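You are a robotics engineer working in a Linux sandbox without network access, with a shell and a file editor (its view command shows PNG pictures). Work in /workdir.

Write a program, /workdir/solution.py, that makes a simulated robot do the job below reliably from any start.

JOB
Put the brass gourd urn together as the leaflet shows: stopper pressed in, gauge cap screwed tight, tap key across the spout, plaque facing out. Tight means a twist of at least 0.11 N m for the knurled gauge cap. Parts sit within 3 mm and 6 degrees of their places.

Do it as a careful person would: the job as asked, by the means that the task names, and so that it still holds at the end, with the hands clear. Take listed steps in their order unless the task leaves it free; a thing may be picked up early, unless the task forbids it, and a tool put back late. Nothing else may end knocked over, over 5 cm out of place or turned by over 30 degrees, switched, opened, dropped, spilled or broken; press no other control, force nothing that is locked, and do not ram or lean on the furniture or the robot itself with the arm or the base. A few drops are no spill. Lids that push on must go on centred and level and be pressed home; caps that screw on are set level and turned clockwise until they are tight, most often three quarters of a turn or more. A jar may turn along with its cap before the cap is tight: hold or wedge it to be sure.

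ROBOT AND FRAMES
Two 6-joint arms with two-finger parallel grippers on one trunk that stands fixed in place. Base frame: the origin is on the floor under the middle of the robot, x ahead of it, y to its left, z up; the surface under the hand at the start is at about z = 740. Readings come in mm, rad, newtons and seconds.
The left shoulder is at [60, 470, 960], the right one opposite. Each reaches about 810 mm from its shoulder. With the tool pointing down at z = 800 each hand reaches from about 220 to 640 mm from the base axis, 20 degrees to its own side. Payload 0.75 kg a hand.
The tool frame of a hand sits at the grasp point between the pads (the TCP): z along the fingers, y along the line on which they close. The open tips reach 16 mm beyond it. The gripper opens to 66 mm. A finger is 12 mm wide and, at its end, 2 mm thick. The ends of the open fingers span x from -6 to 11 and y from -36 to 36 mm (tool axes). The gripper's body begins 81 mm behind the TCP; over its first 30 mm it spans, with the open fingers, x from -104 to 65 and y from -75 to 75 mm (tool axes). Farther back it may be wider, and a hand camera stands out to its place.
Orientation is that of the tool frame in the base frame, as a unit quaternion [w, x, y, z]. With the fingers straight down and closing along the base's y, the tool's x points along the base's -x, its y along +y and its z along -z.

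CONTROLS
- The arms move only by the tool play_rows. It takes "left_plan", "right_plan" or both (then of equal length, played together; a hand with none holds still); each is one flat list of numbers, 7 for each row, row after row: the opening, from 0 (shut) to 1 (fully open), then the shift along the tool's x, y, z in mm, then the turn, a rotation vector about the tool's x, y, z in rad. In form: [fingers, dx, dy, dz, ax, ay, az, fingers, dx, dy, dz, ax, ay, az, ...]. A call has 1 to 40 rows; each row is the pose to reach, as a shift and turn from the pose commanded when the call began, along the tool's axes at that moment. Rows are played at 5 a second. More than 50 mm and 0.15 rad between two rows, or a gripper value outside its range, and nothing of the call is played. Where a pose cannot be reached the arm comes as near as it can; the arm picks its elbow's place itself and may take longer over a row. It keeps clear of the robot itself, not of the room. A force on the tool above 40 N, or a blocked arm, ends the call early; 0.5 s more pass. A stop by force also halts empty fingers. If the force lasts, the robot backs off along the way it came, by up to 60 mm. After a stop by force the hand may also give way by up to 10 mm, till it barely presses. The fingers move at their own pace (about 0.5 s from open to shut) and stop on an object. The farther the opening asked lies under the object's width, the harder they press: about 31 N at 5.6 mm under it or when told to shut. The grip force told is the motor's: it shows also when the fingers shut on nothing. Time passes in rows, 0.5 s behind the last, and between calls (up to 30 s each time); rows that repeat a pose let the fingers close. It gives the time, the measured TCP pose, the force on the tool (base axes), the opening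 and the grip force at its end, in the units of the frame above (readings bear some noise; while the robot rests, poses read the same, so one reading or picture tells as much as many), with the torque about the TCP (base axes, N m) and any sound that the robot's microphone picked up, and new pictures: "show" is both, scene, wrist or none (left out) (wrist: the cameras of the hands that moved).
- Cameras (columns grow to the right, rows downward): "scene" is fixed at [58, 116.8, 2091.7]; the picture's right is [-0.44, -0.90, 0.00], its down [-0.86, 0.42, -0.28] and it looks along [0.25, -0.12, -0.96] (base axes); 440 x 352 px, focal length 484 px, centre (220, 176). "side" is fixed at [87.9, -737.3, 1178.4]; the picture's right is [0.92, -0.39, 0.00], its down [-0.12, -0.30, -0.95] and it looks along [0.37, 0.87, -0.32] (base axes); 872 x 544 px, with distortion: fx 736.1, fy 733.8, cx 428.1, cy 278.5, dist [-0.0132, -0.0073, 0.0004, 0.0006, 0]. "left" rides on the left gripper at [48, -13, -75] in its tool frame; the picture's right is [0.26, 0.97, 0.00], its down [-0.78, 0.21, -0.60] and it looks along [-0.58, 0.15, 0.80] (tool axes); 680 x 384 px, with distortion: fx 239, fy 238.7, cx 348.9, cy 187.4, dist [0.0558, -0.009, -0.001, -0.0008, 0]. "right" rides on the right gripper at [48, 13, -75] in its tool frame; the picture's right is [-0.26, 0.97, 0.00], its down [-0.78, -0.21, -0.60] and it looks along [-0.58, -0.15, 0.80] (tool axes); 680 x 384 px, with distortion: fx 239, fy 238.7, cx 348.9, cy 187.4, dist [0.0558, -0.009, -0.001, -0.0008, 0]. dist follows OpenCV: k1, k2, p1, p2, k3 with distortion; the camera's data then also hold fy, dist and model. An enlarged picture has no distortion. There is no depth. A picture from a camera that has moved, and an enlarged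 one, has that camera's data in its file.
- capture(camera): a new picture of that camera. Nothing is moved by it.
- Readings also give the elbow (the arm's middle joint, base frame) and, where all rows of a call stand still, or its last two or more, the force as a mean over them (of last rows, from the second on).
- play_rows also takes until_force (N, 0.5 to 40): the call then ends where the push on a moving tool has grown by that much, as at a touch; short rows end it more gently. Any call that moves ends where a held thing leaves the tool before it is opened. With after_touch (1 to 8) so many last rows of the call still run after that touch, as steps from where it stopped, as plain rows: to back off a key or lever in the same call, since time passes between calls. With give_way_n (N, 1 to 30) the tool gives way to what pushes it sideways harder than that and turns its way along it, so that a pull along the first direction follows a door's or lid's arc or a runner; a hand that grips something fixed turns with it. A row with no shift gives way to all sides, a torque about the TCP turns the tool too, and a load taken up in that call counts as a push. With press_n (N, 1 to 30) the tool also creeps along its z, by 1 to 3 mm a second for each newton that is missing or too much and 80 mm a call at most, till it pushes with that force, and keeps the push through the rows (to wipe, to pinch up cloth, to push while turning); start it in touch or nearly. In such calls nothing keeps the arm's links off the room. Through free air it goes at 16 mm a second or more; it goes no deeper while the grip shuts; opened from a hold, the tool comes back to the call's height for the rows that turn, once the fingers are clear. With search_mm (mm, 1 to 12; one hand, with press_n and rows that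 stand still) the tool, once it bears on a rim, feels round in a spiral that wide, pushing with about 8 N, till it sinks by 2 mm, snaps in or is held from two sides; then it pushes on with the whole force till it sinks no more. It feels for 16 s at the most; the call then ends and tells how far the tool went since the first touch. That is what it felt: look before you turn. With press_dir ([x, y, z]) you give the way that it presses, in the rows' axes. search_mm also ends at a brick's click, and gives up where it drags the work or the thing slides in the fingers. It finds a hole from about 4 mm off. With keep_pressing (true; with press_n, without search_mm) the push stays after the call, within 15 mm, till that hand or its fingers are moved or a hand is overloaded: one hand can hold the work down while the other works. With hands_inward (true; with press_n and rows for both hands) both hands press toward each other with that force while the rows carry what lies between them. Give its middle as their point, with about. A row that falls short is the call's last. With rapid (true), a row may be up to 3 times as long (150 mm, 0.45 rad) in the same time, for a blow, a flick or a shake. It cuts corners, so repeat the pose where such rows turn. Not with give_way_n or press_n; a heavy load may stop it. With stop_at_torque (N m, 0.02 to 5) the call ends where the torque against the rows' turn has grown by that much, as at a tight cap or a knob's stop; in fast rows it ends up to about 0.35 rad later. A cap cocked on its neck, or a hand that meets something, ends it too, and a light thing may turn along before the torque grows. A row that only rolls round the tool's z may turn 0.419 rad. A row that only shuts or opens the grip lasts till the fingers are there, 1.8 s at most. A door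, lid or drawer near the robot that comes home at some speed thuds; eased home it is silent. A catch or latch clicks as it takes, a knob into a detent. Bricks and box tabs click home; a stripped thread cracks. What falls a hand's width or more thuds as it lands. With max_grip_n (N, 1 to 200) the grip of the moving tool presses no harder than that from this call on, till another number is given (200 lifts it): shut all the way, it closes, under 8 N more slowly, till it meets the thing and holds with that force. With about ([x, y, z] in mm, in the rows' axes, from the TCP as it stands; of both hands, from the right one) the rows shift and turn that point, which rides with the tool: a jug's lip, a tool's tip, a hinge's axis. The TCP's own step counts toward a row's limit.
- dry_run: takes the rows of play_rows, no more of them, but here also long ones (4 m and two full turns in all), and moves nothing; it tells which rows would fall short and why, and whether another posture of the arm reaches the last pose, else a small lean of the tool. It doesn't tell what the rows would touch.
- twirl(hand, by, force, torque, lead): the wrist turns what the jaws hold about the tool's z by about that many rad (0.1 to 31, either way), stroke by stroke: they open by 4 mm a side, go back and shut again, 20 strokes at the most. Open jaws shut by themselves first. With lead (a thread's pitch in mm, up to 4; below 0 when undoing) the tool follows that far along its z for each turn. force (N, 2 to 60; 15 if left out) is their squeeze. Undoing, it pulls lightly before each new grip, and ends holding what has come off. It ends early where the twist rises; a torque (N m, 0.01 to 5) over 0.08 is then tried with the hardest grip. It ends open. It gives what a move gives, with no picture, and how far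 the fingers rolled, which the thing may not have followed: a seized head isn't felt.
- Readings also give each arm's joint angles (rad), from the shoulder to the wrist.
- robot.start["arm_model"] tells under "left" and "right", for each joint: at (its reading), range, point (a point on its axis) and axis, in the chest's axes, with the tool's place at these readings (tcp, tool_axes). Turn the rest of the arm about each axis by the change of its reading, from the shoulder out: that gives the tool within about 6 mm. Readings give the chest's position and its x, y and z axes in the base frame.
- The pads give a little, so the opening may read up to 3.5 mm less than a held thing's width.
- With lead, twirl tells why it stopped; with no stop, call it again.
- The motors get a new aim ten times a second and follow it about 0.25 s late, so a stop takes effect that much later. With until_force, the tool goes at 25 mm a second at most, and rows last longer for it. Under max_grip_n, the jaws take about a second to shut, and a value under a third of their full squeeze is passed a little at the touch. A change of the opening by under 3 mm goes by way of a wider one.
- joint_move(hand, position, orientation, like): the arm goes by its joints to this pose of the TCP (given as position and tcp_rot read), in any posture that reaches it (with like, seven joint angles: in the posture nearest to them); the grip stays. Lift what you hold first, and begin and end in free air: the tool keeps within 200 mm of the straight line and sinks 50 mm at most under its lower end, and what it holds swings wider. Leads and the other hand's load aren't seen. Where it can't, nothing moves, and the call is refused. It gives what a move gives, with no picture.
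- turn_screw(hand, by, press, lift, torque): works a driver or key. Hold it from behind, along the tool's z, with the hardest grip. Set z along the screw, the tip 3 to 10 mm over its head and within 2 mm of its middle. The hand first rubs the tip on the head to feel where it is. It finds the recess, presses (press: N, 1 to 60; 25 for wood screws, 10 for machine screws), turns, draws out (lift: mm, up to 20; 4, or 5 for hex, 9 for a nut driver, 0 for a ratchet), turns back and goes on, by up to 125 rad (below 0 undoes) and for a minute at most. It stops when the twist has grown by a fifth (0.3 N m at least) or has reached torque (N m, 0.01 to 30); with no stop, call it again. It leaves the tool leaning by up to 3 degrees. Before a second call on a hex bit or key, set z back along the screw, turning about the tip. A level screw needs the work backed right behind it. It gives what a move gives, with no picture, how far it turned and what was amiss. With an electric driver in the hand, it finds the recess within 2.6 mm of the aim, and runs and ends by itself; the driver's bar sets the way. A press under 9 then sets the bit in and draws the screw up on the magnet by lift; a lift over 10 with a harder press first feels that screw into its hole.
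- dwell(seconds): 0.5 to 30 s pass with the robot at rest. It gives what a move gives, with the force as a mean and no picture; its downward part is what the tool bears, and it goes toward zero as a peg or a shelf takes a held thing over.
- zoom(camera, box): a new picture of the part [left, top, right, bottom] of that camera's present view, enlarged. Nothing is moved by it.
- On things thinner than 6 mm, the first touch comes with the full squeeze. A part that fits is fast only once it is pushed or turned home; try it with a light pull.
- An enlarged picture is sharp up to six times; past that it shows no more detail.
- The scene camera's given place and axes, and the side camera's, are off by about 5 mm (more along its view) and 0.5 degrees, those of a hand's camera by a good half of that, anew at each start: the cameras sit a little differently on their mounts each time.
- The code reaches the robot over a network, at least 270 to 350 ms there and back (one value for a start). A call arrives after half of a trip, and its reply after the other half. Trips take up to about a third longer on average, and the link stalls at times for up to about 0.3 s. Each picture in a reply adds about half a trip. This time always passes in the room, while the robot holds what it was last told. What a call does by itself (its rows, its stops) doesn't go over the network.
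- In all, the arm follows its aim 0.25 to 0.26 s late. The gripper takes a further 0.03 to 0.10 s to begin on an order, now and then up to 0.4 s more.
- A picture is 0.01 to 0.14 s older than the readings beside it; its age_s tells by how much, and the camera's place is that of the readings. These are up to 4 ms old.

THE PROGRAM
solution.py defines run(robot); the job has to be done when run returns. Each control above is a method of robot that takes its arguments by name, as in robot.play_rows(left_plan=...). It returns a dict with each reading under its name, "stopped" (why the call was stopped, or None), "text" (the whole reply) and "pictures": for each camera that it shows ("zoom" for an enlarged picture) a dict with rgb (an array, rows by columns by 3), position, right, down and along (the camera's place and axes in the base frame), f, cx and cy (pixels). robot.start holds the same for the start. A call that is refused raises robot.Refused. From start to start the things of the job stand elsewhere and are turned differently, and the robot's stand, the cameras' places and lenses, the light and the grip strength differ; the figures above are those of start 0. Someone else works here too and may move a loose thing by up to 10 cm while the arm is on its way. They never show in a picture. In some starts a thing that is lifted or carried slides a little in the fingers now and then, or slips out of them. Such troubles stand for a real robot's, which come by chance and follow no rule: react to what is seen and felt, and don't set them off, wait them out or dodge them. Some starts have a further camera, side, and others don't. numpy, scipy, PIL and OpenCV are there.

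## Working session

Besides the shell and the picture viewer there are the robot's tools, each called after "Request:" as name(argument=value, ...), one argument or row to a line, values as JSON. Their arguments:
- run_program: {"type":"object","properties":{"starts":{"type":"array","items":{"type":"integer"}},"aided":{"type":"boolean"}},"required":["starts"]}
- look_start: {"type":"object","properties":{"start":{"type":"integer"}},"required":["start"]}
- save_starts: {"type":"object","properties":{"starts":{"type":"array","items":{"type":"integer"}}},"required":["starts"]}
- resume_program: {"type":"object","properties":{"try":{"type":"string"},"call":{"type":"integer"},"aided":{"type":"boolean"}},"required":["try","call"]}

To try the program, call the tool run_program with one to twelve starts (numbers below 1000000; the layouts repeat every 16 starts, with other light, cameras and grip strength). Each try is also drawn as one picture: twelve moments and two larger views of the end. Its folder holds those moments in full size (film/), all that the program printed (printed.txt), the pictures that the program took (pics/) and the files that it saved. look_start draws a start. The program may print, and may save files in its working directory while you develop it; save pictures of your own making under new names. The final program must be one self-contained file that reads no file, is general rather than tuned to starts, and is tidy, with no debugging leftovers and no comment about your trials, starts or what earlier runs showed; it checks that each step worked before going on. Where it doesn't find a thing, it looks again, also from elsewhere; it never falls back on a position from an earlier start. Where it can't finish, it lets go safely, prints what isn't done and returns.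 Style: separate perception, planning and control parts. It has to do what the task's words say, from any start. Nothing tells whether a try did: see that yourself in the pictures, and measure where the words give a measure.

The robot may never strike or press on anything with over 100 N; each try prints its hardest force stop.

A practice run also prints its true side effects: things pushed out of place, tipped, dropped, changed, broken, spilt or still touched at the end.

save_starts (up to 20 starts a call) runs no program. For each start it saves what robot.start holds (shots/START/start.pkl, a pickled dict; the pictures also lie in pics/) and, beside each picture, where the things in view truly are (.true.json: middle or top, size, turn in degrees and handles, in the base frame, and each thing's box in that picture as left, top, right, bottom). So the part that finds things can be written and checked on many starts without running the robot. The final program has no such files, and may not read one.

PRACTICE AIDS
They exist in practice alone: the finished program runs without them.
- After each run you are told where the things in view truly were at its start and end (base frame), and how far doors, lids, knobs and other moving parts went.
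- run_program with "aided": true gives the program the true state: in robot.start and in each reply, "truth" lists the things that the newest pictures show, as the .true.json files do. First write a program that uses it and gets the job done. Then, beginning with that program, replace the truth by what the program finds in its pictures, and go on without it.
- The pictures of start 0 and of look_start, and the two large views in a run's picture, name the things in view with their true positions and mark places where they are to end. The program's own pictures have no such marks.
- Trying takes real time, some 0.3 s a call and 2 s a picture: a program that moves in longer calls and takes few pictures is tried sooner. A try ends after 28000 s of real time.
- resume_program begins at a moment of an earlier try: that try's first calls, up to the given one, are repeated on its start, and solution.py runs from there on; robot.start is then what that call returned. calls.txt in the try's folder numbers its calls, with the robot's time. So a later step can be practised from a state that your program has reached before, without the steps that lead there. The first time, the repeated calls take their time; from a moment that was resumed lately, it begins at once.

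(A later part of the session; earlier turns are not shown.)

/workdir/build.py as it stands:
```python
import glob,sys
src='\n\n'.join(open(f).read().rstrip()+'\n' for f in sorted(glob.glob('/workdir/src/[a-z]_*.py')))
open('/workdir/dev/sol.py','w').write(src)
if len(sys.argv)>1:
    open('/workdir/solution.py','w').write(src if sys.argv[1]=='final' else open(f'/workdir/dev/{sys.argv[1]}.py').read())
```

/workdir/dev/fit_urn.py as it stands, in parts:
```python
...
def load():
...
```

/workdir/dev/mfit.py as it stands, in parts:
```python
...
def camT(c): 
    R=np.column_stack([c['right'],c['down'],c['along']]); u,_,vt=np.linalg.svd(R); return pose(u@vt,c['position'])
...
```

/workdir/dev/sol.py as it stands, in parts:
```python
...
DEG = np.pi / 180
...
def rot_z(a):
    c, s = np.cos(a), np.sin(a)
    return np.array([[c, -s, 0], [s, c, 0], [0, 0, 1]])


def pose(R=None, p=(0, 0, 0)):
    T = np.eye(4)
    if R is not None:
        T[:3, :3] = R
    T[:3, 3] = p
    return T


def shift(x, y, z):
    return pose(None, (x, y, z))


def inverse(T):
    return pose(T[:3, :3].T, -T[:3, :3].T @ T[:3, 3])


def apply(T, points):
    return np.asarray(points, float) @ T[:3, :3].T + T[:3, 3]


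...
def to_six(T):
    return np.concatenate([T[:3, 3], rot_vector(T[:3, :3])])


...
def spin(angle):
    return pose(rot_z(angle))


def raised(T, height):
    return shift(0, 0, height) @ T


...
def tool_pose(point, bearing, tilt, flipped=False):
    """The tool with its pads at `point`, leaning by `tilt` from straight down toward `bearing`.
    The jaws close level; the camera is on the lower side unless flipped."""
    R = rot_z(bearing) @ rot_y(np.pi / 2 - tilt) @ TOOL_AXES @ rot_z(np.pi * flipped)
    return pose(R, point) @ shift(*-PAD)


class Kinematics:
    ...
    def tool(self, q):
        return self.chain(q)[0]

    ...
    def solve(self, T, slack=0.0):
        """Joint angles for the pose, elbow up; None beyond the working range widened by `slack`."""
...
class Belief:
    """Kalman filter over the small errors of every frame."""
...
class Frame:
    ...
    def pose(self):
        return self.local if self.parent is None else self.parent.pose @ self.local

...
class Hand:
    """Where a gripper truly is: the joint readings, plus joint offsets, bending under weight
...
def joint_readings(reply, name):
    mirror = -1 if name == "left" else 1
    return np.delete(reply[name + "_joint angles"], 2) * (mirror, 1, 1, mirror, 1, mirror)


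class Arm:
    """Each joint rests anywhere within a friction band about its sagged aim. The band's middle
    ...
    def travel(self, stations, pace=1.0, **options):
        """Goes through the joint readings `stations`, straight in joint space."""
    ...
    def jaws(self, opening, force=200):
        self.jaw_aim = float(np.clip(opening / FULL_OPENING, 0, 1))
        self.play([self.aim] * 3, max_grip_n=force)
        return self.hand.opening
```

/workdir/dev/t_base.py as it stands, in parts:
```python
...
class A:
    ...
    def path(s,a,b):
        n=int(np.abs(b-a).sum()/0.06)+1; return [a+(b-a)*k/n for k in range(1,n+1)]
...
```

```bash
cd /workdir && cat dev/mfit.py && cat dev/feas.py && cat dev/t_base.py && cat dev/truth.py dev/show.py && cat dev/t_servo2.py
```

```text
# dev: bundle adjustment of model dimensions
import sys; sys.path.insert(0,'/workdir/src'); sys.path.insert(0,'/workdir/dev')
from a_geometry import *
from show import *
import json
def camT(c): 
    R=np.column_stack([c['right'],c['down'],c['along']]); u,_,vt=np.linalg.svd(R); return pose(u@vt,c['position'])
class V:
    def __init__(s,c):
        s.rgb=c['rgb']; s.f=float(c['f']); s.c=np.array([c['cx'],c['cy']],float)-.5; s.T0=camT(c)
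        if 'dist' in c:
            K=np.array([[c['f'],0,s.c[0]],[0,c['fy'],s.c[1]],[0,0,1]]); K2=K.copy(); K2[1,1]=c['f']
            s.rgb=cv2.undistort(s.rgb,K,np.array(c['dist']),None,K2)
        s.h,s.w=s.rgb.shape[:2]
        lab=cv2.cvtColor(s.rgb.astype(np.float32)/255,cv2.COLOR_RGB2Lab)
        s.im=cv2.GaussianBlur(lab,(0,0),0.8)
    def proj(s,P): return P[:,:2]/P[:,2:]*s.f+s.c
def samples(v,solids,Tcb,step=6,occ=()):
    eye=inverse(Tcb)[:3,3]; out=[]
    for k,so in enumerate(solids):
        z=max(apply(Tcb,so.centre)[2],40); where,rim=so.pick(eye,step*z/v.f)
        P=so.place(*where); t,n=so.directions(*where); Pc=apply(Tcb,P); uv=v.proj(Pc)
        ok=(Pc[:,2]>20)&(uv[:,0]>4)&(uv[:,0]<v.w-5)&(uv[:,1]>4)&(uv[:,1]<v.h-5)
        if ok.any():
            i=np.flatnonzero(ok); hit,_=first_hits(solids,eye,P[i]+0.25*n[i]); ok[i[hit<0.9995]]=False
            for so2,T2 in occ:
                i=np.flatnonzero(ok); B=inverse(T2)@Tcb; hit,_=first_hits(so2,inverse(T2)[:3,3],apply(B,P[i])); ok[i[hit<1]]=False
        if not ok.any(): continue
        d=unit(v.proj(apply(Tcb,P[ok]+0.1*t[ok]))-uv[ok]); nn=np.column_stack([d[:,1],-d[:,0]])
        out.append(dict(k=k,where=[w[ok] for w in where],P=P[ok],uv=uv[ok],n=nn,rim=rim[ok]))
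    return out
def cands(v,uv,n,R,K=3):
    s=np.arange(-R-2,R+3,1.0); t=np.column_stack([-n[:,1],n[:,0]]); pr=0
    for o in (-2,-1,0,1,2):
        X=(uv+o*t)[:,None]+s[None,:,None]*n[:,None]; X=X.astype(np.float32)
        pr=pr+cv2.remap(v.im,X[...,0],X[...,1],cv2.INTER_LINEAR,borderMode=cv2.BORDER_REPLICATE)/5
    g=np.linalg.norm(pr[:,2:]-pr[:,:-2],axis=2)/2; a,b,c=g[:,:-2],g[:,1:-1],g[:,2:]
    pk=np.where((b>a)&(b>=c),b,0); off=s[2:-2]+0.5*(a-c)/np.minimum(a-2*b+c,-1e-6)
    i=np.argsort(-pk,1)[:,:K]; return np.take_along_axis(off,i,1),np.take_along_axis(pk,i,1)
def assign(off,st,res,sig):
    w=np.clip((st-0.35)/2.0,0,1)**0.7*(st/np.maximum(st.max(1,keepdims=True),1e-6))**0.3*np.exp(-0.5*((off-res[:,None])/sig)**2)
    j=w.argmax(1); r=np.arange(len(j)); return off[r,j]-res,w[r,j]
def coarse(v,S,R):
    uv=np.concatenate([s['uv'] for s in S]); n=np.concatenate([s['n'] for s in S])
    sc=max(1,R/20); im=cv2.GaussianBlur(v.im,(0,0),0.7*sc)
    gx=cv2.Sobel(im,-1,1,0)/8*sc; gy=cv2.Sobel(im,-1,0,1)/8*sc
    o=np.arange(-R,R+1,sc); O=np.stack(np.meshgrid(o,o),-1).reshape(-1,2)
    X=(uv[:,None]+O[None]).astype(np.float32); ax=cv2.remap(gx,X[...,0],X[...,1],1); ay=cv2.remap(gy,X[...,0],X[...,1],1)
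    gn=((ax*n[:,0,None,None]+ay*n[:,1,None,None])**2).sum(2); gg=(ax**2+ay**2).sum(2)
    sco=((gn/(gg+1e-6))**3*gg/(gg+2.0)).mean(0); return O[sco.argmax()]
def overlay(v,S,col=(255,0,0),im=None,z=1):
    im=cv2.resize(gam(v.rgb),None,fx=z,fy=z,interpolation=cv2.INTER_CUBIC) if im is None else im
    for s in S:
        for p in s['uv']: cv2.circle(im,tuple(np.round(((p+.5)*z-.5)*16).astype(int)),12,col,-1,cv2.LINE_AA,4)
    return im
def bundle(build,par,free,obs,sched,sdp=None,occ=lambda o:(),verbose=True):
    """obs: dicts with v (V), g (group id -> shared pose Tcb in G), prior: G0"""
    names=list(free); G={}
    for o in obs: G.setdefault(o['g'],o)
    gi={g:i for i,g in enumerate(G)}; p0=dict(par)
    for (R,sig,fitp) in sched:
        sol=build(par); pert=[build({**par,n:par[n]+0.02}) for n in names] if fitp else []
        N=len(pert)+6*len(G); rows=[]
        for o in obs:
            v=o['v']; T=G[o['g']]['T']; S=samples(v,sol,T,occ=occ(o)); o['S']=S
            if not S: continue
            uv=np.concatenate([s['uv'] for s in S]); n=np.concatenate([s['n'] for s in S]); P=np.concatenate([s['P'] for s in S]); Pc=apply(T,P)
            off,st=cands(v,uv,n,R)
            g=np.column_stack([n,-np.sum(n*Pc[:,:2],1)/Pc[:,2]])*v.f/Pc[:,2:]; gb=g@T[:3,:3]
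            J=np.zeros((len(P),N)); k=len(pert)+6*gi[o['g']]; J[:,k:k+3]=gb; J[:,k+3:k+6]=np.cross(P,gb)
            for j,ps in enumerate(pert):
                Q=np.concatenate([ps[s['k']].place(*s['where']) if isinstance(ps[s['k']],Lathe) else ps[s['k']].corners[sol[s['k']].a[s['where'][0]]]*(1-s['where'][1][:,None])+ps[s['k']].corners[sol[s['k']].b[s['where'][0]]]*s['where'][1][:,None] for s in S])
                J[:,j]=np.sum((Q-P)/0.02*gb,1)
            rows.append((J,off,st,o))
        H0=np.zeros((N,N)); b0=np.zeros(N)
        for j in range(len(pert)):
            w=1/(sdp or {}).get(names[j],2.0)**2; H0[j,j]=w; b0[j]=w*(p0[names[j]]-par[names[j]])
        for g,o in G.items():
            k=len(pert)+6*gi[g]; sd=np.array(o['sd']); e=to_six(inverse(o['T'])@o['T0']); H0[k:k+6,k:k+6]+=np.diag(1/sd**2); b0[k:k+6]+=e/sd**2
        x=np.zeros(N)
        for sg in np.geomspace(max(R/2,sig),sig,6):
            H=H0.copy(); b=b0.copy()
            for J,off,st,o in rows:
                r,w=assign(off,st,J@x,sg); o['w']=w; o['r']=r; w=w/max(sg,1.5)**2; H+=J.T@(J*w[:,None]); b+=J.T@(w*(r+J@x))
            x=np.linalg.solve(H,b)
        for j in range(len(pert)): par[names[j]]+=x[j]
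        for g,o in G.items(): k=len(pert)+6*gi[g]; o['T']=o['T']@from_six(x[k:k+6])
    C=np.linalg.inv(H)
    for g,o in G.items(): k=len(pert)+6*gi[g]; o['C']=C[k:k+6,k:k+6]
    if verbose:
        if pert: print(', '.join(f"{n}={par[n]:.2f}"+(f"(±{C[j,j]**.5:.1f})" if C[j,j]>0.02 else '') for j,n in enumerate(names)))
        print('support',[round(float(np.mean(o['w']>0.3)),2) if 'w' in o else None for o in obs])
    return par
def align(o,sol,R=60,occ=()):
    v=o['v']; S=samples(v,sol,o['T'],occ=occ,step=8)
    if not S: return
    d=coarse(v,S,R); uv=np.concatenate([s['uv'] for s in S]).mean(0)
    a=unit([*(uv-v.c),v.f]); b=unit([*(uv+d-v.c),v.f]); o['T']=pose(rot(np.cross(a,b)))@o['T']
from sol import *
from truth import *
import time
def layout(s):
    T={}
    for k in (s,s+16): 
        T.update(load_truth(k))
    W={}
    for n,t in T.items():
        k=n.split()[-1]
        if k in SHAPES:
            W[k]=pose(rot_z(t['yaw']*DEG),[*t['centre'][:2],t['foot_top_z'][0]])
    W['urn']=W['urn']@shift(-6.5,28.5,0)
    W['rack']=W['key']@shift(0,0,-4); W['stand']=W['plaque']@shift(0,0,-4)
    W['leaflet']=W['leaflet']@spin(np.pi/2)@shift(-96,0,0) if 'leaflet' in W else shift(W['urn'][0,3]+150,W['urn'][1,3],740)
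    return W
def dist(W,P,skip,cap=20):
    d=np.minimum(P[:,2]-740,np.maximum(P[:,0]-170,P[:,2]-836))
    for n,T in W.items():
        if n not in skip: d=np.minimum(d,SHAPES[n].distance(apply(inverse(T),P),cap))
    return d
def cloud(side,w):
    return np.vstack([F[s].cloud+[0,s*w/2,0] for s in (1,-1) for F in (FINGERS,FINGERTIPS)]+[p.cloud for p in PALM]+[LENS[side].cloud])
K={1:Kinematics((60,470,960)),-1:Kinematics((60,-470,960))}
def options(W,n,T,side,grip,tilt,flip,rise,bs):
    C=cloud(side,min(66,grip.width+10)); out=[]
    for b in bs:
        G=T@tool_pose((0,0,grip.height),b,tilt,flip)
        qs=[K[side].solve(raised(G,h)) for h in (0,rise/2,rise)]
        if any(q is None for q in qs) or np.abs(qs[0]-qs[2]).max()>1.2: continue
        c=min(dist(W,apply(raised(G,h),C),[n]).min() for h in (0,rise/3,rise*.66))
        if c>2.5: out.append((round(b/DEG),round(c)))
    return out
if __name__=='__main__':
  for s in range(16):
    W=layout(s); print('L',s,round(heading(W['urn'])/DEG),end=': ')
    for n,p in PARTS.items():
        if n not in W: print(n,'?',end=' | '); continue
        res=''; seat=raised(W['urn']@p.seat,p.drop)
        for side in (1,-1):
          for gi,g in enumerate(p.grips):
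            for flip in (0,1):
              ts=[]; pl=[]
              for tilt in (0,15,30,40,50,60):
                bs=g.bearings or np.arange(0,360,20)*DEG
                a=options(W,n,W[n],side,g,tilt*DEG,flip,50,bs); b=options(W,n,seat,side,g,tilt*DEG,flip,p.mouths[0]+15,bs)
                if n=='plaque': ok={x[0] for x in a}&{x[0] for x in b}
                else: ok=a and b
                if ok: ts.append(tilt)
                if b: pl.append(tilt)
              if ts: res+=f"{'L' if side>0 else 'R'}{gi if len(p.grips)>1 else ''}{'f' if flip else ''}{ts[0]}-{ts[-1]} "
              elif pl and n in('key','plaque','tube','cap') and not flip: res+=f"({'L' if side>0 else 'R'}{gi}:{pl[0]}) "
        if n in('key','plaque','tube','cap') or not res: print(n,res or 'NONE',end='| ',flush=True)
        W[n]=W['urn']@p.seat
    print()
import sys; sys.path.insert(0,'/workdir/dev')
from sol import *
import pickle
from scipy.spatial.transform import Rotation
def quat(T): return [float(x) for x in np.roll(Rotation.from_matrix(T[:3,:3]).as_quat(),1)]
SAG=np.array([0,2.3,2.7,40,20,60])*1e-3; FR=np.array([5,14,8,10,10,8])*1e-3
class A:
    def __init__(s,robot,h,side):
        s.robot,s.h,s.side=robot,h,side; s.K=Kinematics((60,470*side,960)); s.read(robot.start); s.aim=s.K.tool(s.q); s.log=[]
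    def read(s,r): s.q=np.delete(r[s.h+'_joint angles'],2)*[-s.side,1,1,-s.side,1,-s.side]; s.r=r
    def plan(s,qs):
        I=inverse(s.aim); p=[]
        for q in qs: p+=[1.0,*map(float,to_six(I@s.K.tool(q)))]
        s.aim=s.K.tool(qs[-1]); return p
    def path(s,a,b):
        n=int(np.abs(b-a).sum()/0.06)+1; return [a+(b-a)*k/n for k in range(1,n+1)]
def both(robot,arms,paths):
    n=max(map(len,paths)); paths=[p+[p[-1]]*(n-len(p)) for p in paths]
    for i in range(0,n,40):
        r=robot.play_rows(**{a.h+'_plan':a.plan(p[i:i+40]) for a,p in zip(arms,paths)})
        if r['stopped']: print(r['stopped'])
    for a in arms: a.read(r)
    return r
def run(robot):
    arms=[A(robot,'left',1),A(robot,'right',-1)]; ps=[]
    for a in arms:
        T=a.K.tool(a.q); q1=a.K.solve(raised(T,max(0,1060-T[2,3])),.1); a.park=a.K.solve(tool_pose((230,400*a.side,1130),-0.39*a.side,20*DEG))
        ps.append(a.path(a.q,q1)+a.path(q1,a.park))
    both(robot,arms,ps)
    for a in arms:
        T=a.K.tool(a.park); r=robot.joint_move(hand=a.h,position=[float(x) for x in T[:3,3]],orientation=quat(T)); a.aim=T; a.read(r)
    c=robot.start['pictures']['scene']; tiles=[]
    for i in range(4):
        for j in range(4):
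            P=np.array([(x,y,z) for x in range(240,761,40) for y in range(-380,421,40) for z in (740,890)])-c['position']
            u=c['cx']+c['f']*(P@c['right'])/(P@c['along']); v=c['cy']+c['f']*(P@c['down'])/(P@c['along'])
            if np.any((u//110==i)&(v//88==j)): tiles.append(robot.zoom(camera='scene',box=[110*i,88*j,110*i+110,88*j+88])['pictures']['zoom'])
    r=robot.capture(camera='scene'); out=dict(tiles=tiles,scene=r['pictures']['scene'],truth=r.get('truth'),truth0=robot.start['truth'])
    out['hands']={a.h:(robot.zoom(camera=a.h,box=[0,0,680,384])['pictures']['zoom'],a.q.copy()) for a in arms}
    import os
    if int(os.getcwd().split('start')[-1]) in (0,5,7):
        rng=np.random.default_rng(1); log=[]
        for k in range(6):
            goal=[]
            for a in arms:
                while True:
                    p=np.array([rng.uniform(330,520),a.side*rng.uniform(130,230),rng.uniform(1000,1060)]); d=p-a.K.shoulder
                    T=tool_pose(p,np.arctan2(d[1],d[0])+rng.uniform(-.6,.6),rng.uniform(.2,.7)); q=a.K.solve(T)
                    if q is not None and a.K.solve(raised(T,-40)) is not None: break
                goal.append(T)
            for step in range(12):
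                if step in (4,5,6,7): goal=[raised(T,-8) for T in goal]
                if step in (9,10): goal=[shift(*rng.normal(0,1.5,3))@T for T in goal]
                ps=[]; rec=[]
                for a,T in zip(arms,goal):
                    g=a.K.solve(T,.1); d=g-a.q; sg=np.where(np.abs(d)>[.001,.001,.001,.006,.006,.006],np.sign(d),0); g=np.where(sg!=0,g,a.q)
                    sag=SAG*a.K.weight_torques(g); edge=g-sag+FR*sg
                    ps.append([q-sag+FR*sg for q in a.path(a.q,g)]+[edge]*2); rec.append(dict(h=a.h,k=k,step=step,T=T,g=g,q0=a.q.copy(),edge=edge,sg=sg,G=a.K.weight_torques(g),mid=g-sag))
                n=max(map(len,ps)); ps=[p+[p[-1]]*(n-len(p))+([x['mid']] if k%2 else []) for p,x in zip(ps,rec)]
                r=both(robot,arms,ps)
                for a,x in zip(arms,rec): x.update(q=a.q.copy(),F=r[a.h+'_ft_force'],M=r[a.h+'_moment'],t=r['t'])
                if step in (3,8):
                    r=robot.dwell(seconds=3)
                    for a,x in zip(arms,rec): a.read(r); x['q2']=a.q.copy()
                log+=rec
        out['log']=log
        both(robot,arms,[a.path(a.q,a.park) for a in arms])
    pickle.dump(out,open('log.pkl','wb'))
import json,glob,pickle,numpy as np
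def load_truth(s):
    T={}
    for f in glob.glob(f'/workdir/shots/{s}/pics/*.true.json'):
        for t in json.load(open(f))['things']: T[t['name']]=t
    return T
import pickle,sys,numpy as np,cv2
def gam(im,g=0.6):
    im=im.astype(np.float32)/255; m=np.percentile(im,99.5)
    return (np.clip(im/m,0,1)**g*255).astype(np.uint8)
def tile(ims,out,cols=2,scale=1.0):
    H=max(i.shape[0] for i in ims); W=max(i.shape[1] for i in ims); rows=-(-len(ims)//cols)
    M=np.zeros((H*rows,W*cols,3),np.uint8)
    for k,i in enumerate(ims):
        if i.ndim==2: i=np.dstack([i]*3)
        M[(k//cols)*H:(k//cols)*H+i.shape[0],(k%cols)*W:(k%cols)*W+i.shape[1]]=i
    if scale!=1: M=cv2.resize(M,None,fx=scale,fy=scale,interpolation=cv2.INTER_AREA)
    cv2.imwrite(out,M[...,::-1])
import sys; sys.path.insert(0,'/workdir/dev')
from sol import *
import pickle
def run(robot):
    B=Belief(); np.set_printoptions(suppress=True,precision=1,linewidth=200); log=[]
    h=Hand(B,'right',Kinematics((60,-470,960)),joint_readings(robot.start,'right')); a=Arm(robot,h); K=h.kinematics
    a.travel([K.solve(raised(h.pose,max(0,1060-h.pose[2,3])),.1),K.solve(tool_pose((230,-400,1130),0.39,20*DEG))]); a.reset_aim()
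    rng=np.random.default_rng(1)
    for k in range(8):
        while True:
            p=np.array([rng.uniform(330,520),-rng.uniform(100,230),rng.uniform(1000,1060)]); d=p-K.shoulder
            T=tool_pose(p,np.arctan2(d[1],d[0])+rng.uniform(-.8,.8),rng.uniform(.2,.8)); q=K.solve(T)
            if q is not None and K.solve(raised(T,-50)) is not None: break
        a.travel([q]); line=f'{(apply(h.pose,PAD)-p)}'
        for d in ((0,0,0),(0,0,-20),(0,0,-6),(0,0,-6),rng.normal(0,1.5,3),rng.normal(0,1.5,3),(0,0,-6)):
            p=p+d; line+=' |'
            for i in range(6):
                a.slide(PAD,p); e=apply(h.pose,PAD)-p; line+=f' {np.linalg.norm(e):.1f}' if i or d[2]>-5 else f' {e}'; log.append((k,i,d,e))
                if np.linalg.norm(e)<.6: break
        print(line,'ori',to_six(inverse(T)@h.pose)[3:]/DEG)
    print(1000*a.friction.T)
    pickle.dump(log,open('log.pkl','wb'))
```

View /workdir/start0/pics/000_scene.png

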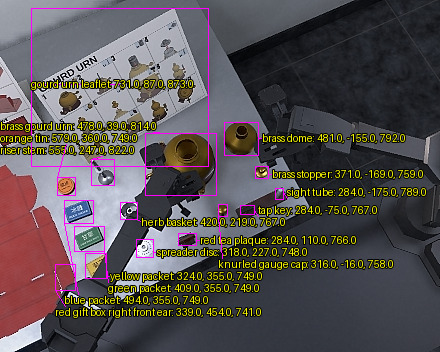

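View /workdir/start0/pics/000_side.png

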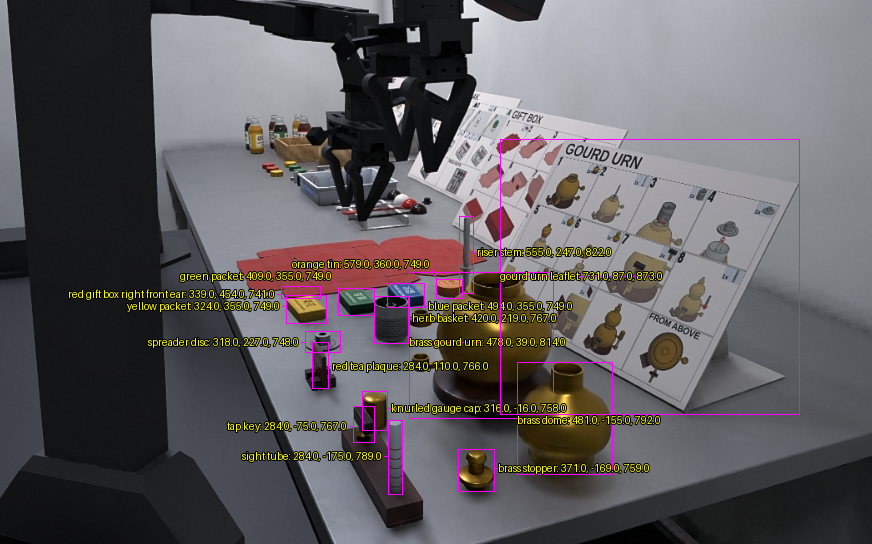

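```bash
cd /workdir && ls runs && cat > dev/mos.py <<'E'
import sys; sys.path.insert(0,'/workdir/dev')
from show import *
def mosaic(d):
    c=d['scene']; M=np.zeros((352*4,440*4,3),np.uint8)
    for t in d['tiles']:
        x=int(round(4*c['cx']-t['cx'])); y=int(round(4*c['cy']-t['cy'])); M[y:y+352,x:x+440]=t['rgb']
    return M
if __name__=='__main__':
    d=pickle.load(open(sys.argv[1],'rb')); M=mosaic(d); print(len(d['tiles']),d['tiles'][0]['f'],d['scene']['f'],[k for k in d['tiles'][0]]); cv2.imwrite('/tmp/m.png',M[352:,:1400,::-1])
E
python dev/mos.py runs/011_start5/log.pkl; python - <<'E'
import pickle
d=pickle.load(open('/workdir/runs/011_start5/log.pkl','rb'))
for t in d['truth']: print(t)
E
```

```text
002_start0
003_start0
005_start14
005_start3
005_start5
005_start6
006_start5
007_start2
008_start2
009_start12
010_start12
011_start0
011_start5
011_start7
012_start12
013_start12
014_start12
015_start12
11 1812.6 453.1 ['position', 'right', 'down', 'along', 'f', 'cx', 'cy', 'age_s', 'rgb']
{'name': 'brass gourd urn', 'centre': [500.0, -28.0, 814.0], 'size': [207.0, 209.0, 148.0], 'yaw': -84.0, 'tilt': 0, 'foot_top_z': [740.0, 888.0]}
{'name': 'riser stem', 'centre': [624.0, 221.0, 822.0], 'size': [46.0, 46.0, 165.0], 'yaw': 118.0, 'tilt': 0, 'foot_top_z': [740.0, 905.0]}
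{'name': 'herb basket', 'centre': [462.0, 140.0, 767.0], 'size': [50.0, 50.0, 55.0], 'yaw': 146.0, 'tilt': 0, 'foot_top_z': [740.0, 795.0]}
{'name': 'spreader disc', 'centre': [345.0, 182.0, 748.0], 'size': [50.0, 50.0, 17.0], 'yaw': -67.0, 'tilt': 0, 'foot_top_z': [740.0, 757.0]}
{'name': 'brass dome', 'centre': [581.0, -217.0, 792.0], 'size': [98.0, 96.0, 104.0], 'yaw': 178.0, 'tilt': 0, 'foot_top_z': [740.0, 844.0]}
{'name': 'tap key', 'centre': [334.0, -125.0, 767.0], 'size': [40.0, 14.0, 47.0], 'yaw': -90.0, 'tilt': 0, 'foot_top_z': [744.0, 791.0]}
{'name': 'sight tube', 'centre': [334.0, -225.0, 789.0], 'size': [12.0, 12.0, 90.0], 'yaw': 90.0, 'tilt': 0, 'foot_top_z': [744.0, 834.0]}
{'name': 'red tea plaque', 'centre': [334.0, 60.0, 766.0], 'size': [50.0, 6.0, 44.0], 'yaw': -90.0, 'tilt': 0, 'foot_top_z': [744.0, 788.0]}
{'name': 'brass stopper', 'centre': [464.0, -235.0, 759.0], 'size': [36.0, 36.0, 39.0], 'yaw': 148.0, 'tilt': 0, 'foot_top_z': [740.0, 779.0]}
{'name': 'knurled gauge cap', 'centre': [333.0, -15.0, 758.0], 'size': [27.0, 26.0, 37.0], 'yaw': 30.0, 'tilt': 0, 'foot_top_z': [740.0, 777.0]}
{'name': 'yellow packet', 'centre': [374.0, 305.0, 749.0], 'size': [70.0, 44.0, 18.0], 'yaw': -86.0, 'tilt': 0, 'foot_top_z': [740.0, 758.0]}
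{'name': 'red gift box right front ear', 'centre': [389.0, 404.0, 741.0], 'handles': [[367.0, 408.0, 741.0]], 'moves': 'turns', 'axis': [0.0, 1.0, 0.0], 'pivot': [419.0, 403.0, 741.0], 'now': -0.0, 'shut_open': [90.0, 0.0]}
{'name': 'red gift box inner wall', 'centre': [335.0, 530.0, 741.0], 'handles': [[319.0, 530.0, 741.0]], 'moves': 'turns', 'axis': [0.0, 1.0, 0.0], 'pivot': [359.0, 530.0, 741.0], 'now': -0.0, 'shut_open': [90.0, 0.0]}
{'name': 'red gift box wall top', 'centre': [363.0, 530.0, 741.0], 'moves': 'turns', 'axis': [0.0, 1.0, 0.0], 'pivot': [366.0, 530.0, 741.0], 'now': -0.0, 'shut_open': [90.0, 0.0]}
{'name': 'red gift box front wall', 'centre': [391.0, 530.0, 741.0], 'moves': 'turns', 'axis': [0.0, 1.0, 0.0], 'pivot': [415.0, 530.0, 741.0], 'now': -0.0, 'shut_open': [90.0, 0.0]}
```

View /tmp/m.png

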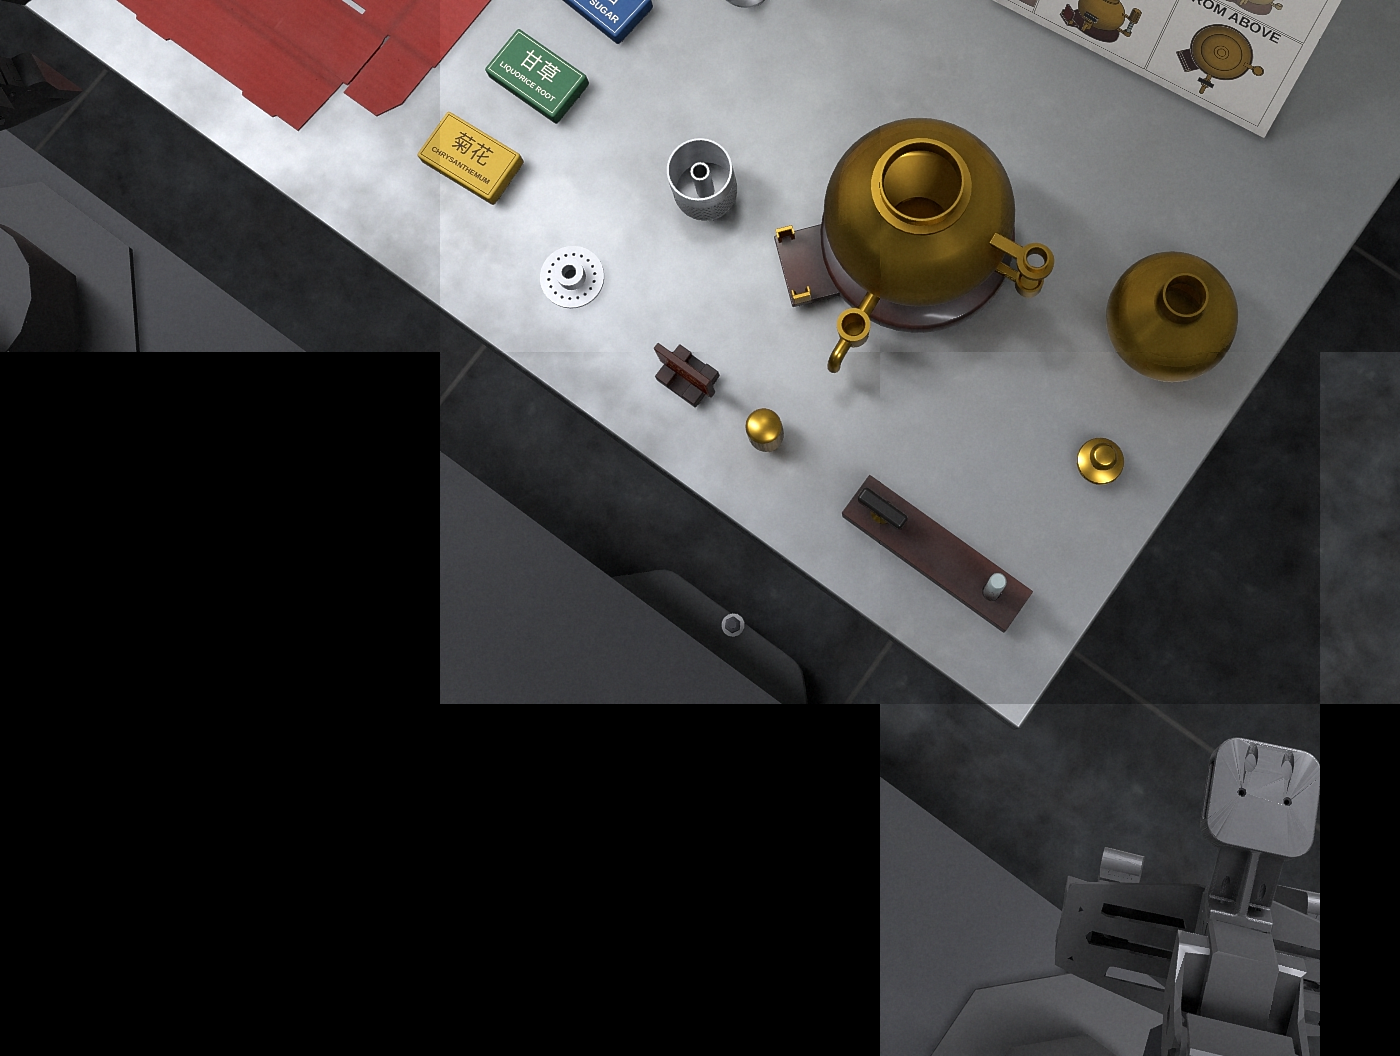

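```bash
cd /workdir && cat > dev/t_turn.py <<'E'
import sys; sys.path.insert(0,'/workdir/dev')
from sol import *
import pickle
def run(robot):
    B=Belief(); np.set_printoptions(suppress=True,precision=1,linewidth=200)
    u=[t for t in robot.start['truth'] if t['name'].endswith('urn')][0]
    U=pose(rot_z(u['yaw']*DEG),[*u['centre'][:2],740])@shift(-6.5,28.5,0)
    h=Hand(B,'right',Kinematics((60,-470,960)),joint_readings(robot.start,'right')); a=Arm(robot,h); K=h.kinematics
    l=Hand(B,'left',Kinematics((60,470,960)),joint_readings(robot.start,'left')); b=Arm(robot,l)
    b.travel([l.kinematics.solve(raised(l.pose,max(0,1060-l.pose[2,3])),.1),l.kinematics.solve(tool_pose((230,400,1130),-0.39,20*DEG))])
    def at(ang,z): return K.solve(tool_pose(apply(U@spin((ang-90)*DEG),(112,0,z)),35*DEG,35*DEG),.1)
    a.jaws(0)
    a.travel([K.solve(raised(h.pose,max(0,1060-h.pose[2,3])),.1),at(25,200),at(25,120),at(25,56)])
    try:
        for ang in range(15,-56,-10):
            a.travel([at(ang,56)],pace=.3); print(ang,a.reply['right_ft_force'],(h.pose-K.tool(at(ang,56)))[:3,3])
    except Stopped as e: print(e)
    a.travel([at(ang+8,56),at(ang+8,200)])
E
python build.py t_turn; python - <<'E'
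import sys; sys.path.insert(0,'/workdir/dev')
from sol import *
import pickle,glob
np.set_printoptions(suppress=True,precision=4,linewidth=200)
from mfit import camT
for n,side in (('left',1),('right',-1)):
    M=[];D=[]
    for f in sorted(glob.glob('/workdir/shots/*/start.pkl')):
        s=pickle.load(open(f,'rb')); K=Kinematics((60,470*side,960)); T=K.tool(joint_readings(s,n)); D.append(T[:3,3]-s[n+'_position']); T[:3,3]=s[n+'_position']
        M.append(to_six(inverse(T)@camT(s['pictures'][n])))
    M=np.array(M); print(n,M.mean(0),M.std(0),np.mean(D,0),np.std(D,0))
print({k:v for k,v in s['pictures']['left'].items() if k!='rgb'}); print(s['arm_model']['left'] if 0 else '', s['chest position'], s['chest axes'])
E
```

```text
left [ 48.1258 -12.944  -73.8916  -0.5446  -0.419    1.2629] [0.3559 0.2638 0.387  0.0012 0.0016 0.0012] [ 0.1884 -0.3608 -0.0728] [0.2738 0.2865 0.3574]
right [ 48.133   13.1599 -74.2822  -0.4493  -0.5836   1.7596] [0.7499 0.7472 0.1841 0.0011 0.0012 0.0013] [ 0.1488  0.2285 -0.0329] [0.2373 0.2118 0.283 ]
{'position': array([ 290.9,  232.3, 1167.2]), 'right': array([-0.2508,  0.9679,  0.0135]), 'down': array([0.785 , 0.1953, 0.5878]), 'along': array([ 0.5664,  0.158 , -0.8089]), 'f': 239.0, 'cx': 348.9, 'cy': 187.4, 'fy': 238.7, 'dist': array([ 0.0558, -0.009 , -0.001 , -0.0008,  0.    ]), 'model': 'radial', 'age_s': 0.017}
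 [0.0, -0.0, 960.0] [[1.0, 0.0, 0.0], [0.0, 1.0, 0.0], [0.0, 0.0, 1.0]]
```

Request:
run_program(
  starts=[5],
  aided=true,
)

```text
start 5: the program ran to its end; ended at 27 s after 12 calls; force stops 0; side effects: none; picture: runs/016_start5/film.png
truly, at the start (base frame, mm): brass gourd urn middle [500.0, -28.0, 814.0], turned -84.0 degrees; riser stem middle [624.0, 221.0, 822.0], turned 118.0 degrees; herb basket middle [462.0, 140.0, 767.0], turned 146.0 degrees; spreader disc middle [345.0, 182.0, 748.0], turned -67.0 degrees; brass dome middle [581.0, -217.0, 792.0], turned 178.0 degrees; tap key middle [334.0, -125.0, 767.0], turned -90.0 degrees; sight tube middle [334.0, -225.0, 789.0], turned 90.0 degrees; red tea plaque middle [334.0, 60.0, 766.0], turned -90.0 degrees; brass stopper middle [464.0, -235.0, 759.0], turned 148.0 degrees; knurled gauge cap middle [333.0, -15.0, 758.0], turned 30.0 degrees; yellow packet middle [374.0, 305.0, 749.0], turned -86.0 degrees; green packet middle [459.0, 305.0, 749.0], turned -90.0 degrees; blue packet middle [544.0, 305.0, 749.0], turned -94.0 degrees; red gift box right front ear middle [389.0, 404.0, 741.0], turned to -0.0 degrees (shut 90.0, open 0.0); red gift box right side middle [484.0, 404.0, 741.0], turned to 0.0 degrees (shut 90.0, open 0.0); orange tin middle [629.0, 310.0, 749.0], turned -90.0 degrees
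truly, at the end (base frame, mm): brass gourd urn middle [502.0, 15.0, 814.0], turned -114.0 degrees; riser stem middle [624.0, 221.0, 822.0], turned 118.0 degrees; herb basket middle [462.0, 140.0, 767.0], turned 146.0 degrees; spreader disc middle [345.0, 182.0, 748.0], turned -67.0 degrees; brass dome middle [581.0, -217.0, 792.0], turned 178.0 degrees; tap key middle [334.0, -125.0, 767.0], turned -90.0 degrees; sight tube middle [334.0, -225.0, 789.0], turned 90.0 degrees; red tea plaque middle [334.0, 60.0, 766.0], turned -90.0 degrees; brass stopper middle [464.0, -235.0, 759.0], turned 148.0 degrees; knurled gauge cap middle [333.0, -15.0, 758.0], turned 30.0 degrees; green packet middle [459.0, 305.0, 749.0], turned -90.0 degrees; yellow packet middle [374.0, 305.0, 749.0], turned -86.0 degrees; blue packet middle [544.0, 305.0, 749.0], turned -94.0 degrees; orange tin middle [629.0, 310.0, 749.0], turned -90.0 degrees; gourd urn leaflet middle [827.0, 26.0, 873.0], turned -83.0 degrees; red gift box right side middle [484.0, 404.0, 741.0], turned to 0.0 degrees (shut 90.0, open 0.0)
truly, parts that move: red gift box right front ear turns from 90 (shut) to 0 (open) degrees: -0 at the start, -0 to -0 on the way, -0 at the end; red gift box right side turns from 90 (shut) to 0 (open) degrees: 0 at the start, 0 to 0 on the way, 0 at the end; red gift box inner wall turns from 90 (shut) to 0 (open) degrees: -0 at the start, -0 to -0 on the way, -0 at the end; red gift box wall top turns from 90 (shut) to 0 (open) degrees: -0 at the start, -0 to -0 on the way, -0 at the end; red gift box front wall turns from 90 (shut) to 0 (open) degrees: -0 at the start, -0 to -0 on the way, -0 at the end
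15 [-2.6, -5.1, 1.6] [ 2.3 -1.9  0.9]
5 [-3.9, -11.9, 1.4] [  6.3 -13.   -6.9]
-5 [-7.6, -14.2, 2.6] [ 1.3 -7.2 -5.2]
-15 [-7.4, -14.7, 4.0] [-0.5 -1.4 -0.4]
-25 [-7.4, -14.6, 2.0] [-1.2 -0.3 -0.1]
-35 [-4.8, -8.7, 3.3] [-3.   5.3  6.3]
-45 [-6.4, -9.1, 2.7] [-3.5  7.7  4.8]
-55 [-7.3, -8.1, 2.1] [-0.3  3.7  5.6]
```

```bash
cd /workdir && sed -i 's/range(15,-56,-10)/range(15,-96,-10)/; s/(112,0,z)),35\*DEG,35\*DEG/(104,0,z))+[0,max(0,-ang)*.55,0],(35+min(ang+40,0)*.6)*DEG,35*DEG/; s/; print(ang.*$//' dev/t_turn.py && python build.py t_turn
```

```text
(no output)
```

Request:
run_program(
  starts=[5],
  aided=true,
)

```text
start 5: the program crashed; ended at 26 s after 11 calls; force stops 0; side effects: ur body is still touched; picture: runs/017_start5/film.png
truly, at the start (base frame, mm): brass gourd urn middle [500.0, -28.0, 814.0], turned -84.0 degrees; riser stem middle [624.0, 221.0, 822.0], turned 118.0 degrees; herb basket middle [462.0, 140.0, 767.0], turned 146.0 degrees; spreader disc middle [345.0, 182.0, 748.0], turned -67.0 degrees; brass dome middle [581.0, -217.0, 792.0], turned 178.0 degrees; tap key middle [334.0, -125.0, 767.0], turned -90.0 degrees; sight tube middle [334.0, -225.0, 789.0], turned 90.0 degrees; red tea plaque middle [334.0, 60.0, 766.0], turned -90.0 degrees; brass stopper middle [464.0, -235.0, 759.0], turned 148.0 degrees; knurled gauge cap middle [333.0, -15.0, 758.0], turned 30.0 degrees; yellow packet middle [374.0, 305.0, 749.0], turned -86.0 degrees; green packet middle [459.0, 305.0, 749.0], turned -90.0 degrees; blue packet middle [544.0, 305.0, 749.0], turned -94.0 degrees; red gift box right front ear middle [389.0, 404.0, 741.0], turned to -0.0 degrees (shut 90.0, open 0.0); red gift box right side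 middle [484.0, 404.0, 741.0], turned to 0.0 degrees (shut 90.0, open 0.0); orange tin middle [629.0, 310.0, 749.0], turned -90.0 degrees
truly, at the end (base frame, mm): brass gourd urn middle [507.0, 55.0, 814.0], turned -141.0 degrees; riser stem middle [624.0, 221.0, 822.0], turned 118.0 degrees; herb basket middle [474.0, 153.0, 768.0], turned 139.0 degrees; spreader disc middle [345.0, 182.0, 748.0], turned -67.0 degrees; brass dome middle [581.0, -217.0, 792.0], turned 178.0 degrees; tap key middle [334.0, -125.0, 767.0], turned -90.0 degrees; sight tube middle [334.0, -225.0, 789.0], turned 90.0 degrees; red tea plaque middle [334.0, 60.0, 766.0], turned -90.0 degrees; brass stopper middle [464.0, -235.0, 759.0], turned 148.0 degrees; knurled gauge cap middle [333.0, -15.0, 758.0], turned 30.0 degrees; green packet middle [459.0, 305.0, 749.0], turned -90.0 degrees; yellow packet middle [374.0, 305.0, 749.0], turned -86.0 degrees; blue packet middle [544.0, 305.0, 749.0], turned -94.0 degrees; orange tin middle [629.0, 310.0, 749.0], turned -90.0 degrees; red gift box right side middle [484.0, 404.0, 741.0], turned to 0.0 degrees (shut 90.0, open 0.0); red gift box right front ear middle [389.0, 404.0, 741.0], turned to -0.0 degrees (shut 90.0, open 0.0)
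truly, parts that move: red gift box right front ear turns from 90 (shut) to 0 (open) degrees: -0 at the start, -0 to -0 on the way, -0 at the end; red gift box right side turns from 90 (shut) to 0 (open) degrees: 0 at the start, 0 to 0 on the way, 0 at the end; red gift box inner wall turns from 90 (shut) to 0 (open) degrees: -0 at the start, -0 to -0 on the way, -0 at the end; red gift box wall top turns from 90 (shut) to 0 (open) degrees: -0 at the start, -0 to -0 on the way, -0 at the end; red gift box front wall turns from 90 (shut) to 0 (open) degrees: -0 at the start, -0 to -0 on the way, -0 at the end
Traceback (most recent call last):
  File "solution.py", line 16, in run
    a.travel([at(ang,56)],pace=.3)
    ~~~~~~~~^^^^^^^^^^^^^^^^^^^^^^
  File "/workdir/dev/sol.py", line 764, in travel
    poses = [self.kinematics.tool(start + (goal - start) * s) for s in steps]
                                           ~~~~~^~~~~~~
TypeError: unsupported operand type(s) for -: 'NoneType' and 'float'
```

```bash
cd /workdir
cat dev/fit_finger.py | head -40; ls runs/006_start5 runs/006_start5/pics | head -20; cat runs/006_start5/pics/$(ls runs/006_start5/pics | grep json | sed -n 8p); ls runs/008_start2
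```

```text
from mfit import *
from kin0 import read_pose
import glob, mfit
par=dict(zt=16,tx0=-2,tx1=8,ti=-.2,to=.4,bx0=-19.5,bx1=19,bi=4,bo=22.5,cx=17,cz=-48,cr=11,ci=5,co=25)
ZB=-35
def build_w(p,w):
    g=type('o',(),p); S=[]
    for s in (1,-1):
        S.append(Block([(x,s*(w/2+y),z) for z,xs,ys in ((g.zt,(g.tx0,g.tx1),(g.ti,g.to)),(ZB,(g.bx0,g.bx1),(g.bi,g.bo))) for x in xs for y in ys]))
        S.append(Lathe([(0,w/2+g.ci),(g.cr,w/2+g.ci),(g.cr,w/2+g.co),(0,w/2+g.co)],pose(rot_x(-s*np.pi/2),(g.cx,0,g.cz))))
    return S
obs=[]
def add(c,g,tool,w):
    v=V(c); T=inverse(v.T0)@tool; obs.append(dict(v=v,g=g,T=T.copy(),T0=T.copy(),sd=[4,4,4,.005,.005,.005],wid=w))
log=pickle.load(open('../runs/008_start2/log.pkl','rb')); log=log[0] if isinstance(log,tuple) else log
for l in log:
    if l[0]=='move': last=l
    elif 'open' in l[2]: add(l[3],l[1],read_pose(last[3],l[1]),l[5])
for f in sorted(glob.glob('../shots/*/start.pkl')):
    st=pickle.load(open(f,'rb'))
    for h in ('left','right'): add(st['pictures'][h],f+h,read_pose(st,h),st[h+'_width'])
# widths differ per view: three finger sets, each view sees its own
W=[66,33.1,0]
def build(p): return sum([build_w(p,w) for w in W],[])
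base=mfit.samples
def samples2(v,sol,T,step=6,occ=()):
    k=v.k; S=base(v,sol[4*k:4*k+4],T,step*1.5); out=[]
    for s in S:
        keep=s['rim']&((s['P'][:,2]>-33)|(s['k']%2==1))&((s['k']%2==0)|(s['P'][:,0]>15))
        if keep.any(): out.append(dict(k=s['k']+4*k,where=[w[keep] for w in s['where']],P=s['P'][keep],uv=s['uv'][keep],n=s['n'][keep],rim=s['rim'][keep]))
    return out
mfit.samples=samples2
for o in obs: o['v'].k=int(np.argmin(np.abs(np.array(W)-o['wid'])))
seen=set()
for o in obs:
    if o['g'] not in seen: seen.add(o['g']); align(o,build(par),20)
bundle(build,par,[],obs,[(12,3,0),(10,3,0)],verbose=False)
bundle(build,par,list(par),obs,[(24,8,1),(20,6,1),(16,4,1),(12,3,1),(10,3,1),(8,2,1),(6,1.5,1),(4,1.5,1)],sdp={**{k:3 for k in par},'zt':.05},verbose=False)
bundle(build,par,list(par),obs,[(4,1.,1)],sdp={**{k:3 for k in par},'zt':.05})
E=np.array([to_six(o['T0']@inverse(o['T'])) for o in obs[12:]])*[1,1,1,57.3,57.3,57.3]
runs/006_start5:
calls.txt
film
film.png
log.pkl
pics
printed.txt
solution.py

runs/006_start5/pics:
000_left.json
000_left.png
000_right.json
000_right.png
000_scene.json
000_scene.png
000_side.json
000_side.png
006_scene.json
006_scene.png
{"position": [346.5, 130.5, 1112.9], "right": [0.5596, 0.8238, -0.0906], "down": [0.5089, -0.2552, 0.8221], "along": [0.6541, -0.5061, -0.562], "f": 615.3, "cx": 372.5, "cy": 405.9, "age_s": 0.032}calls.txt
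film
film.png
log.pkl
pics
printed.txt
solution.py
```

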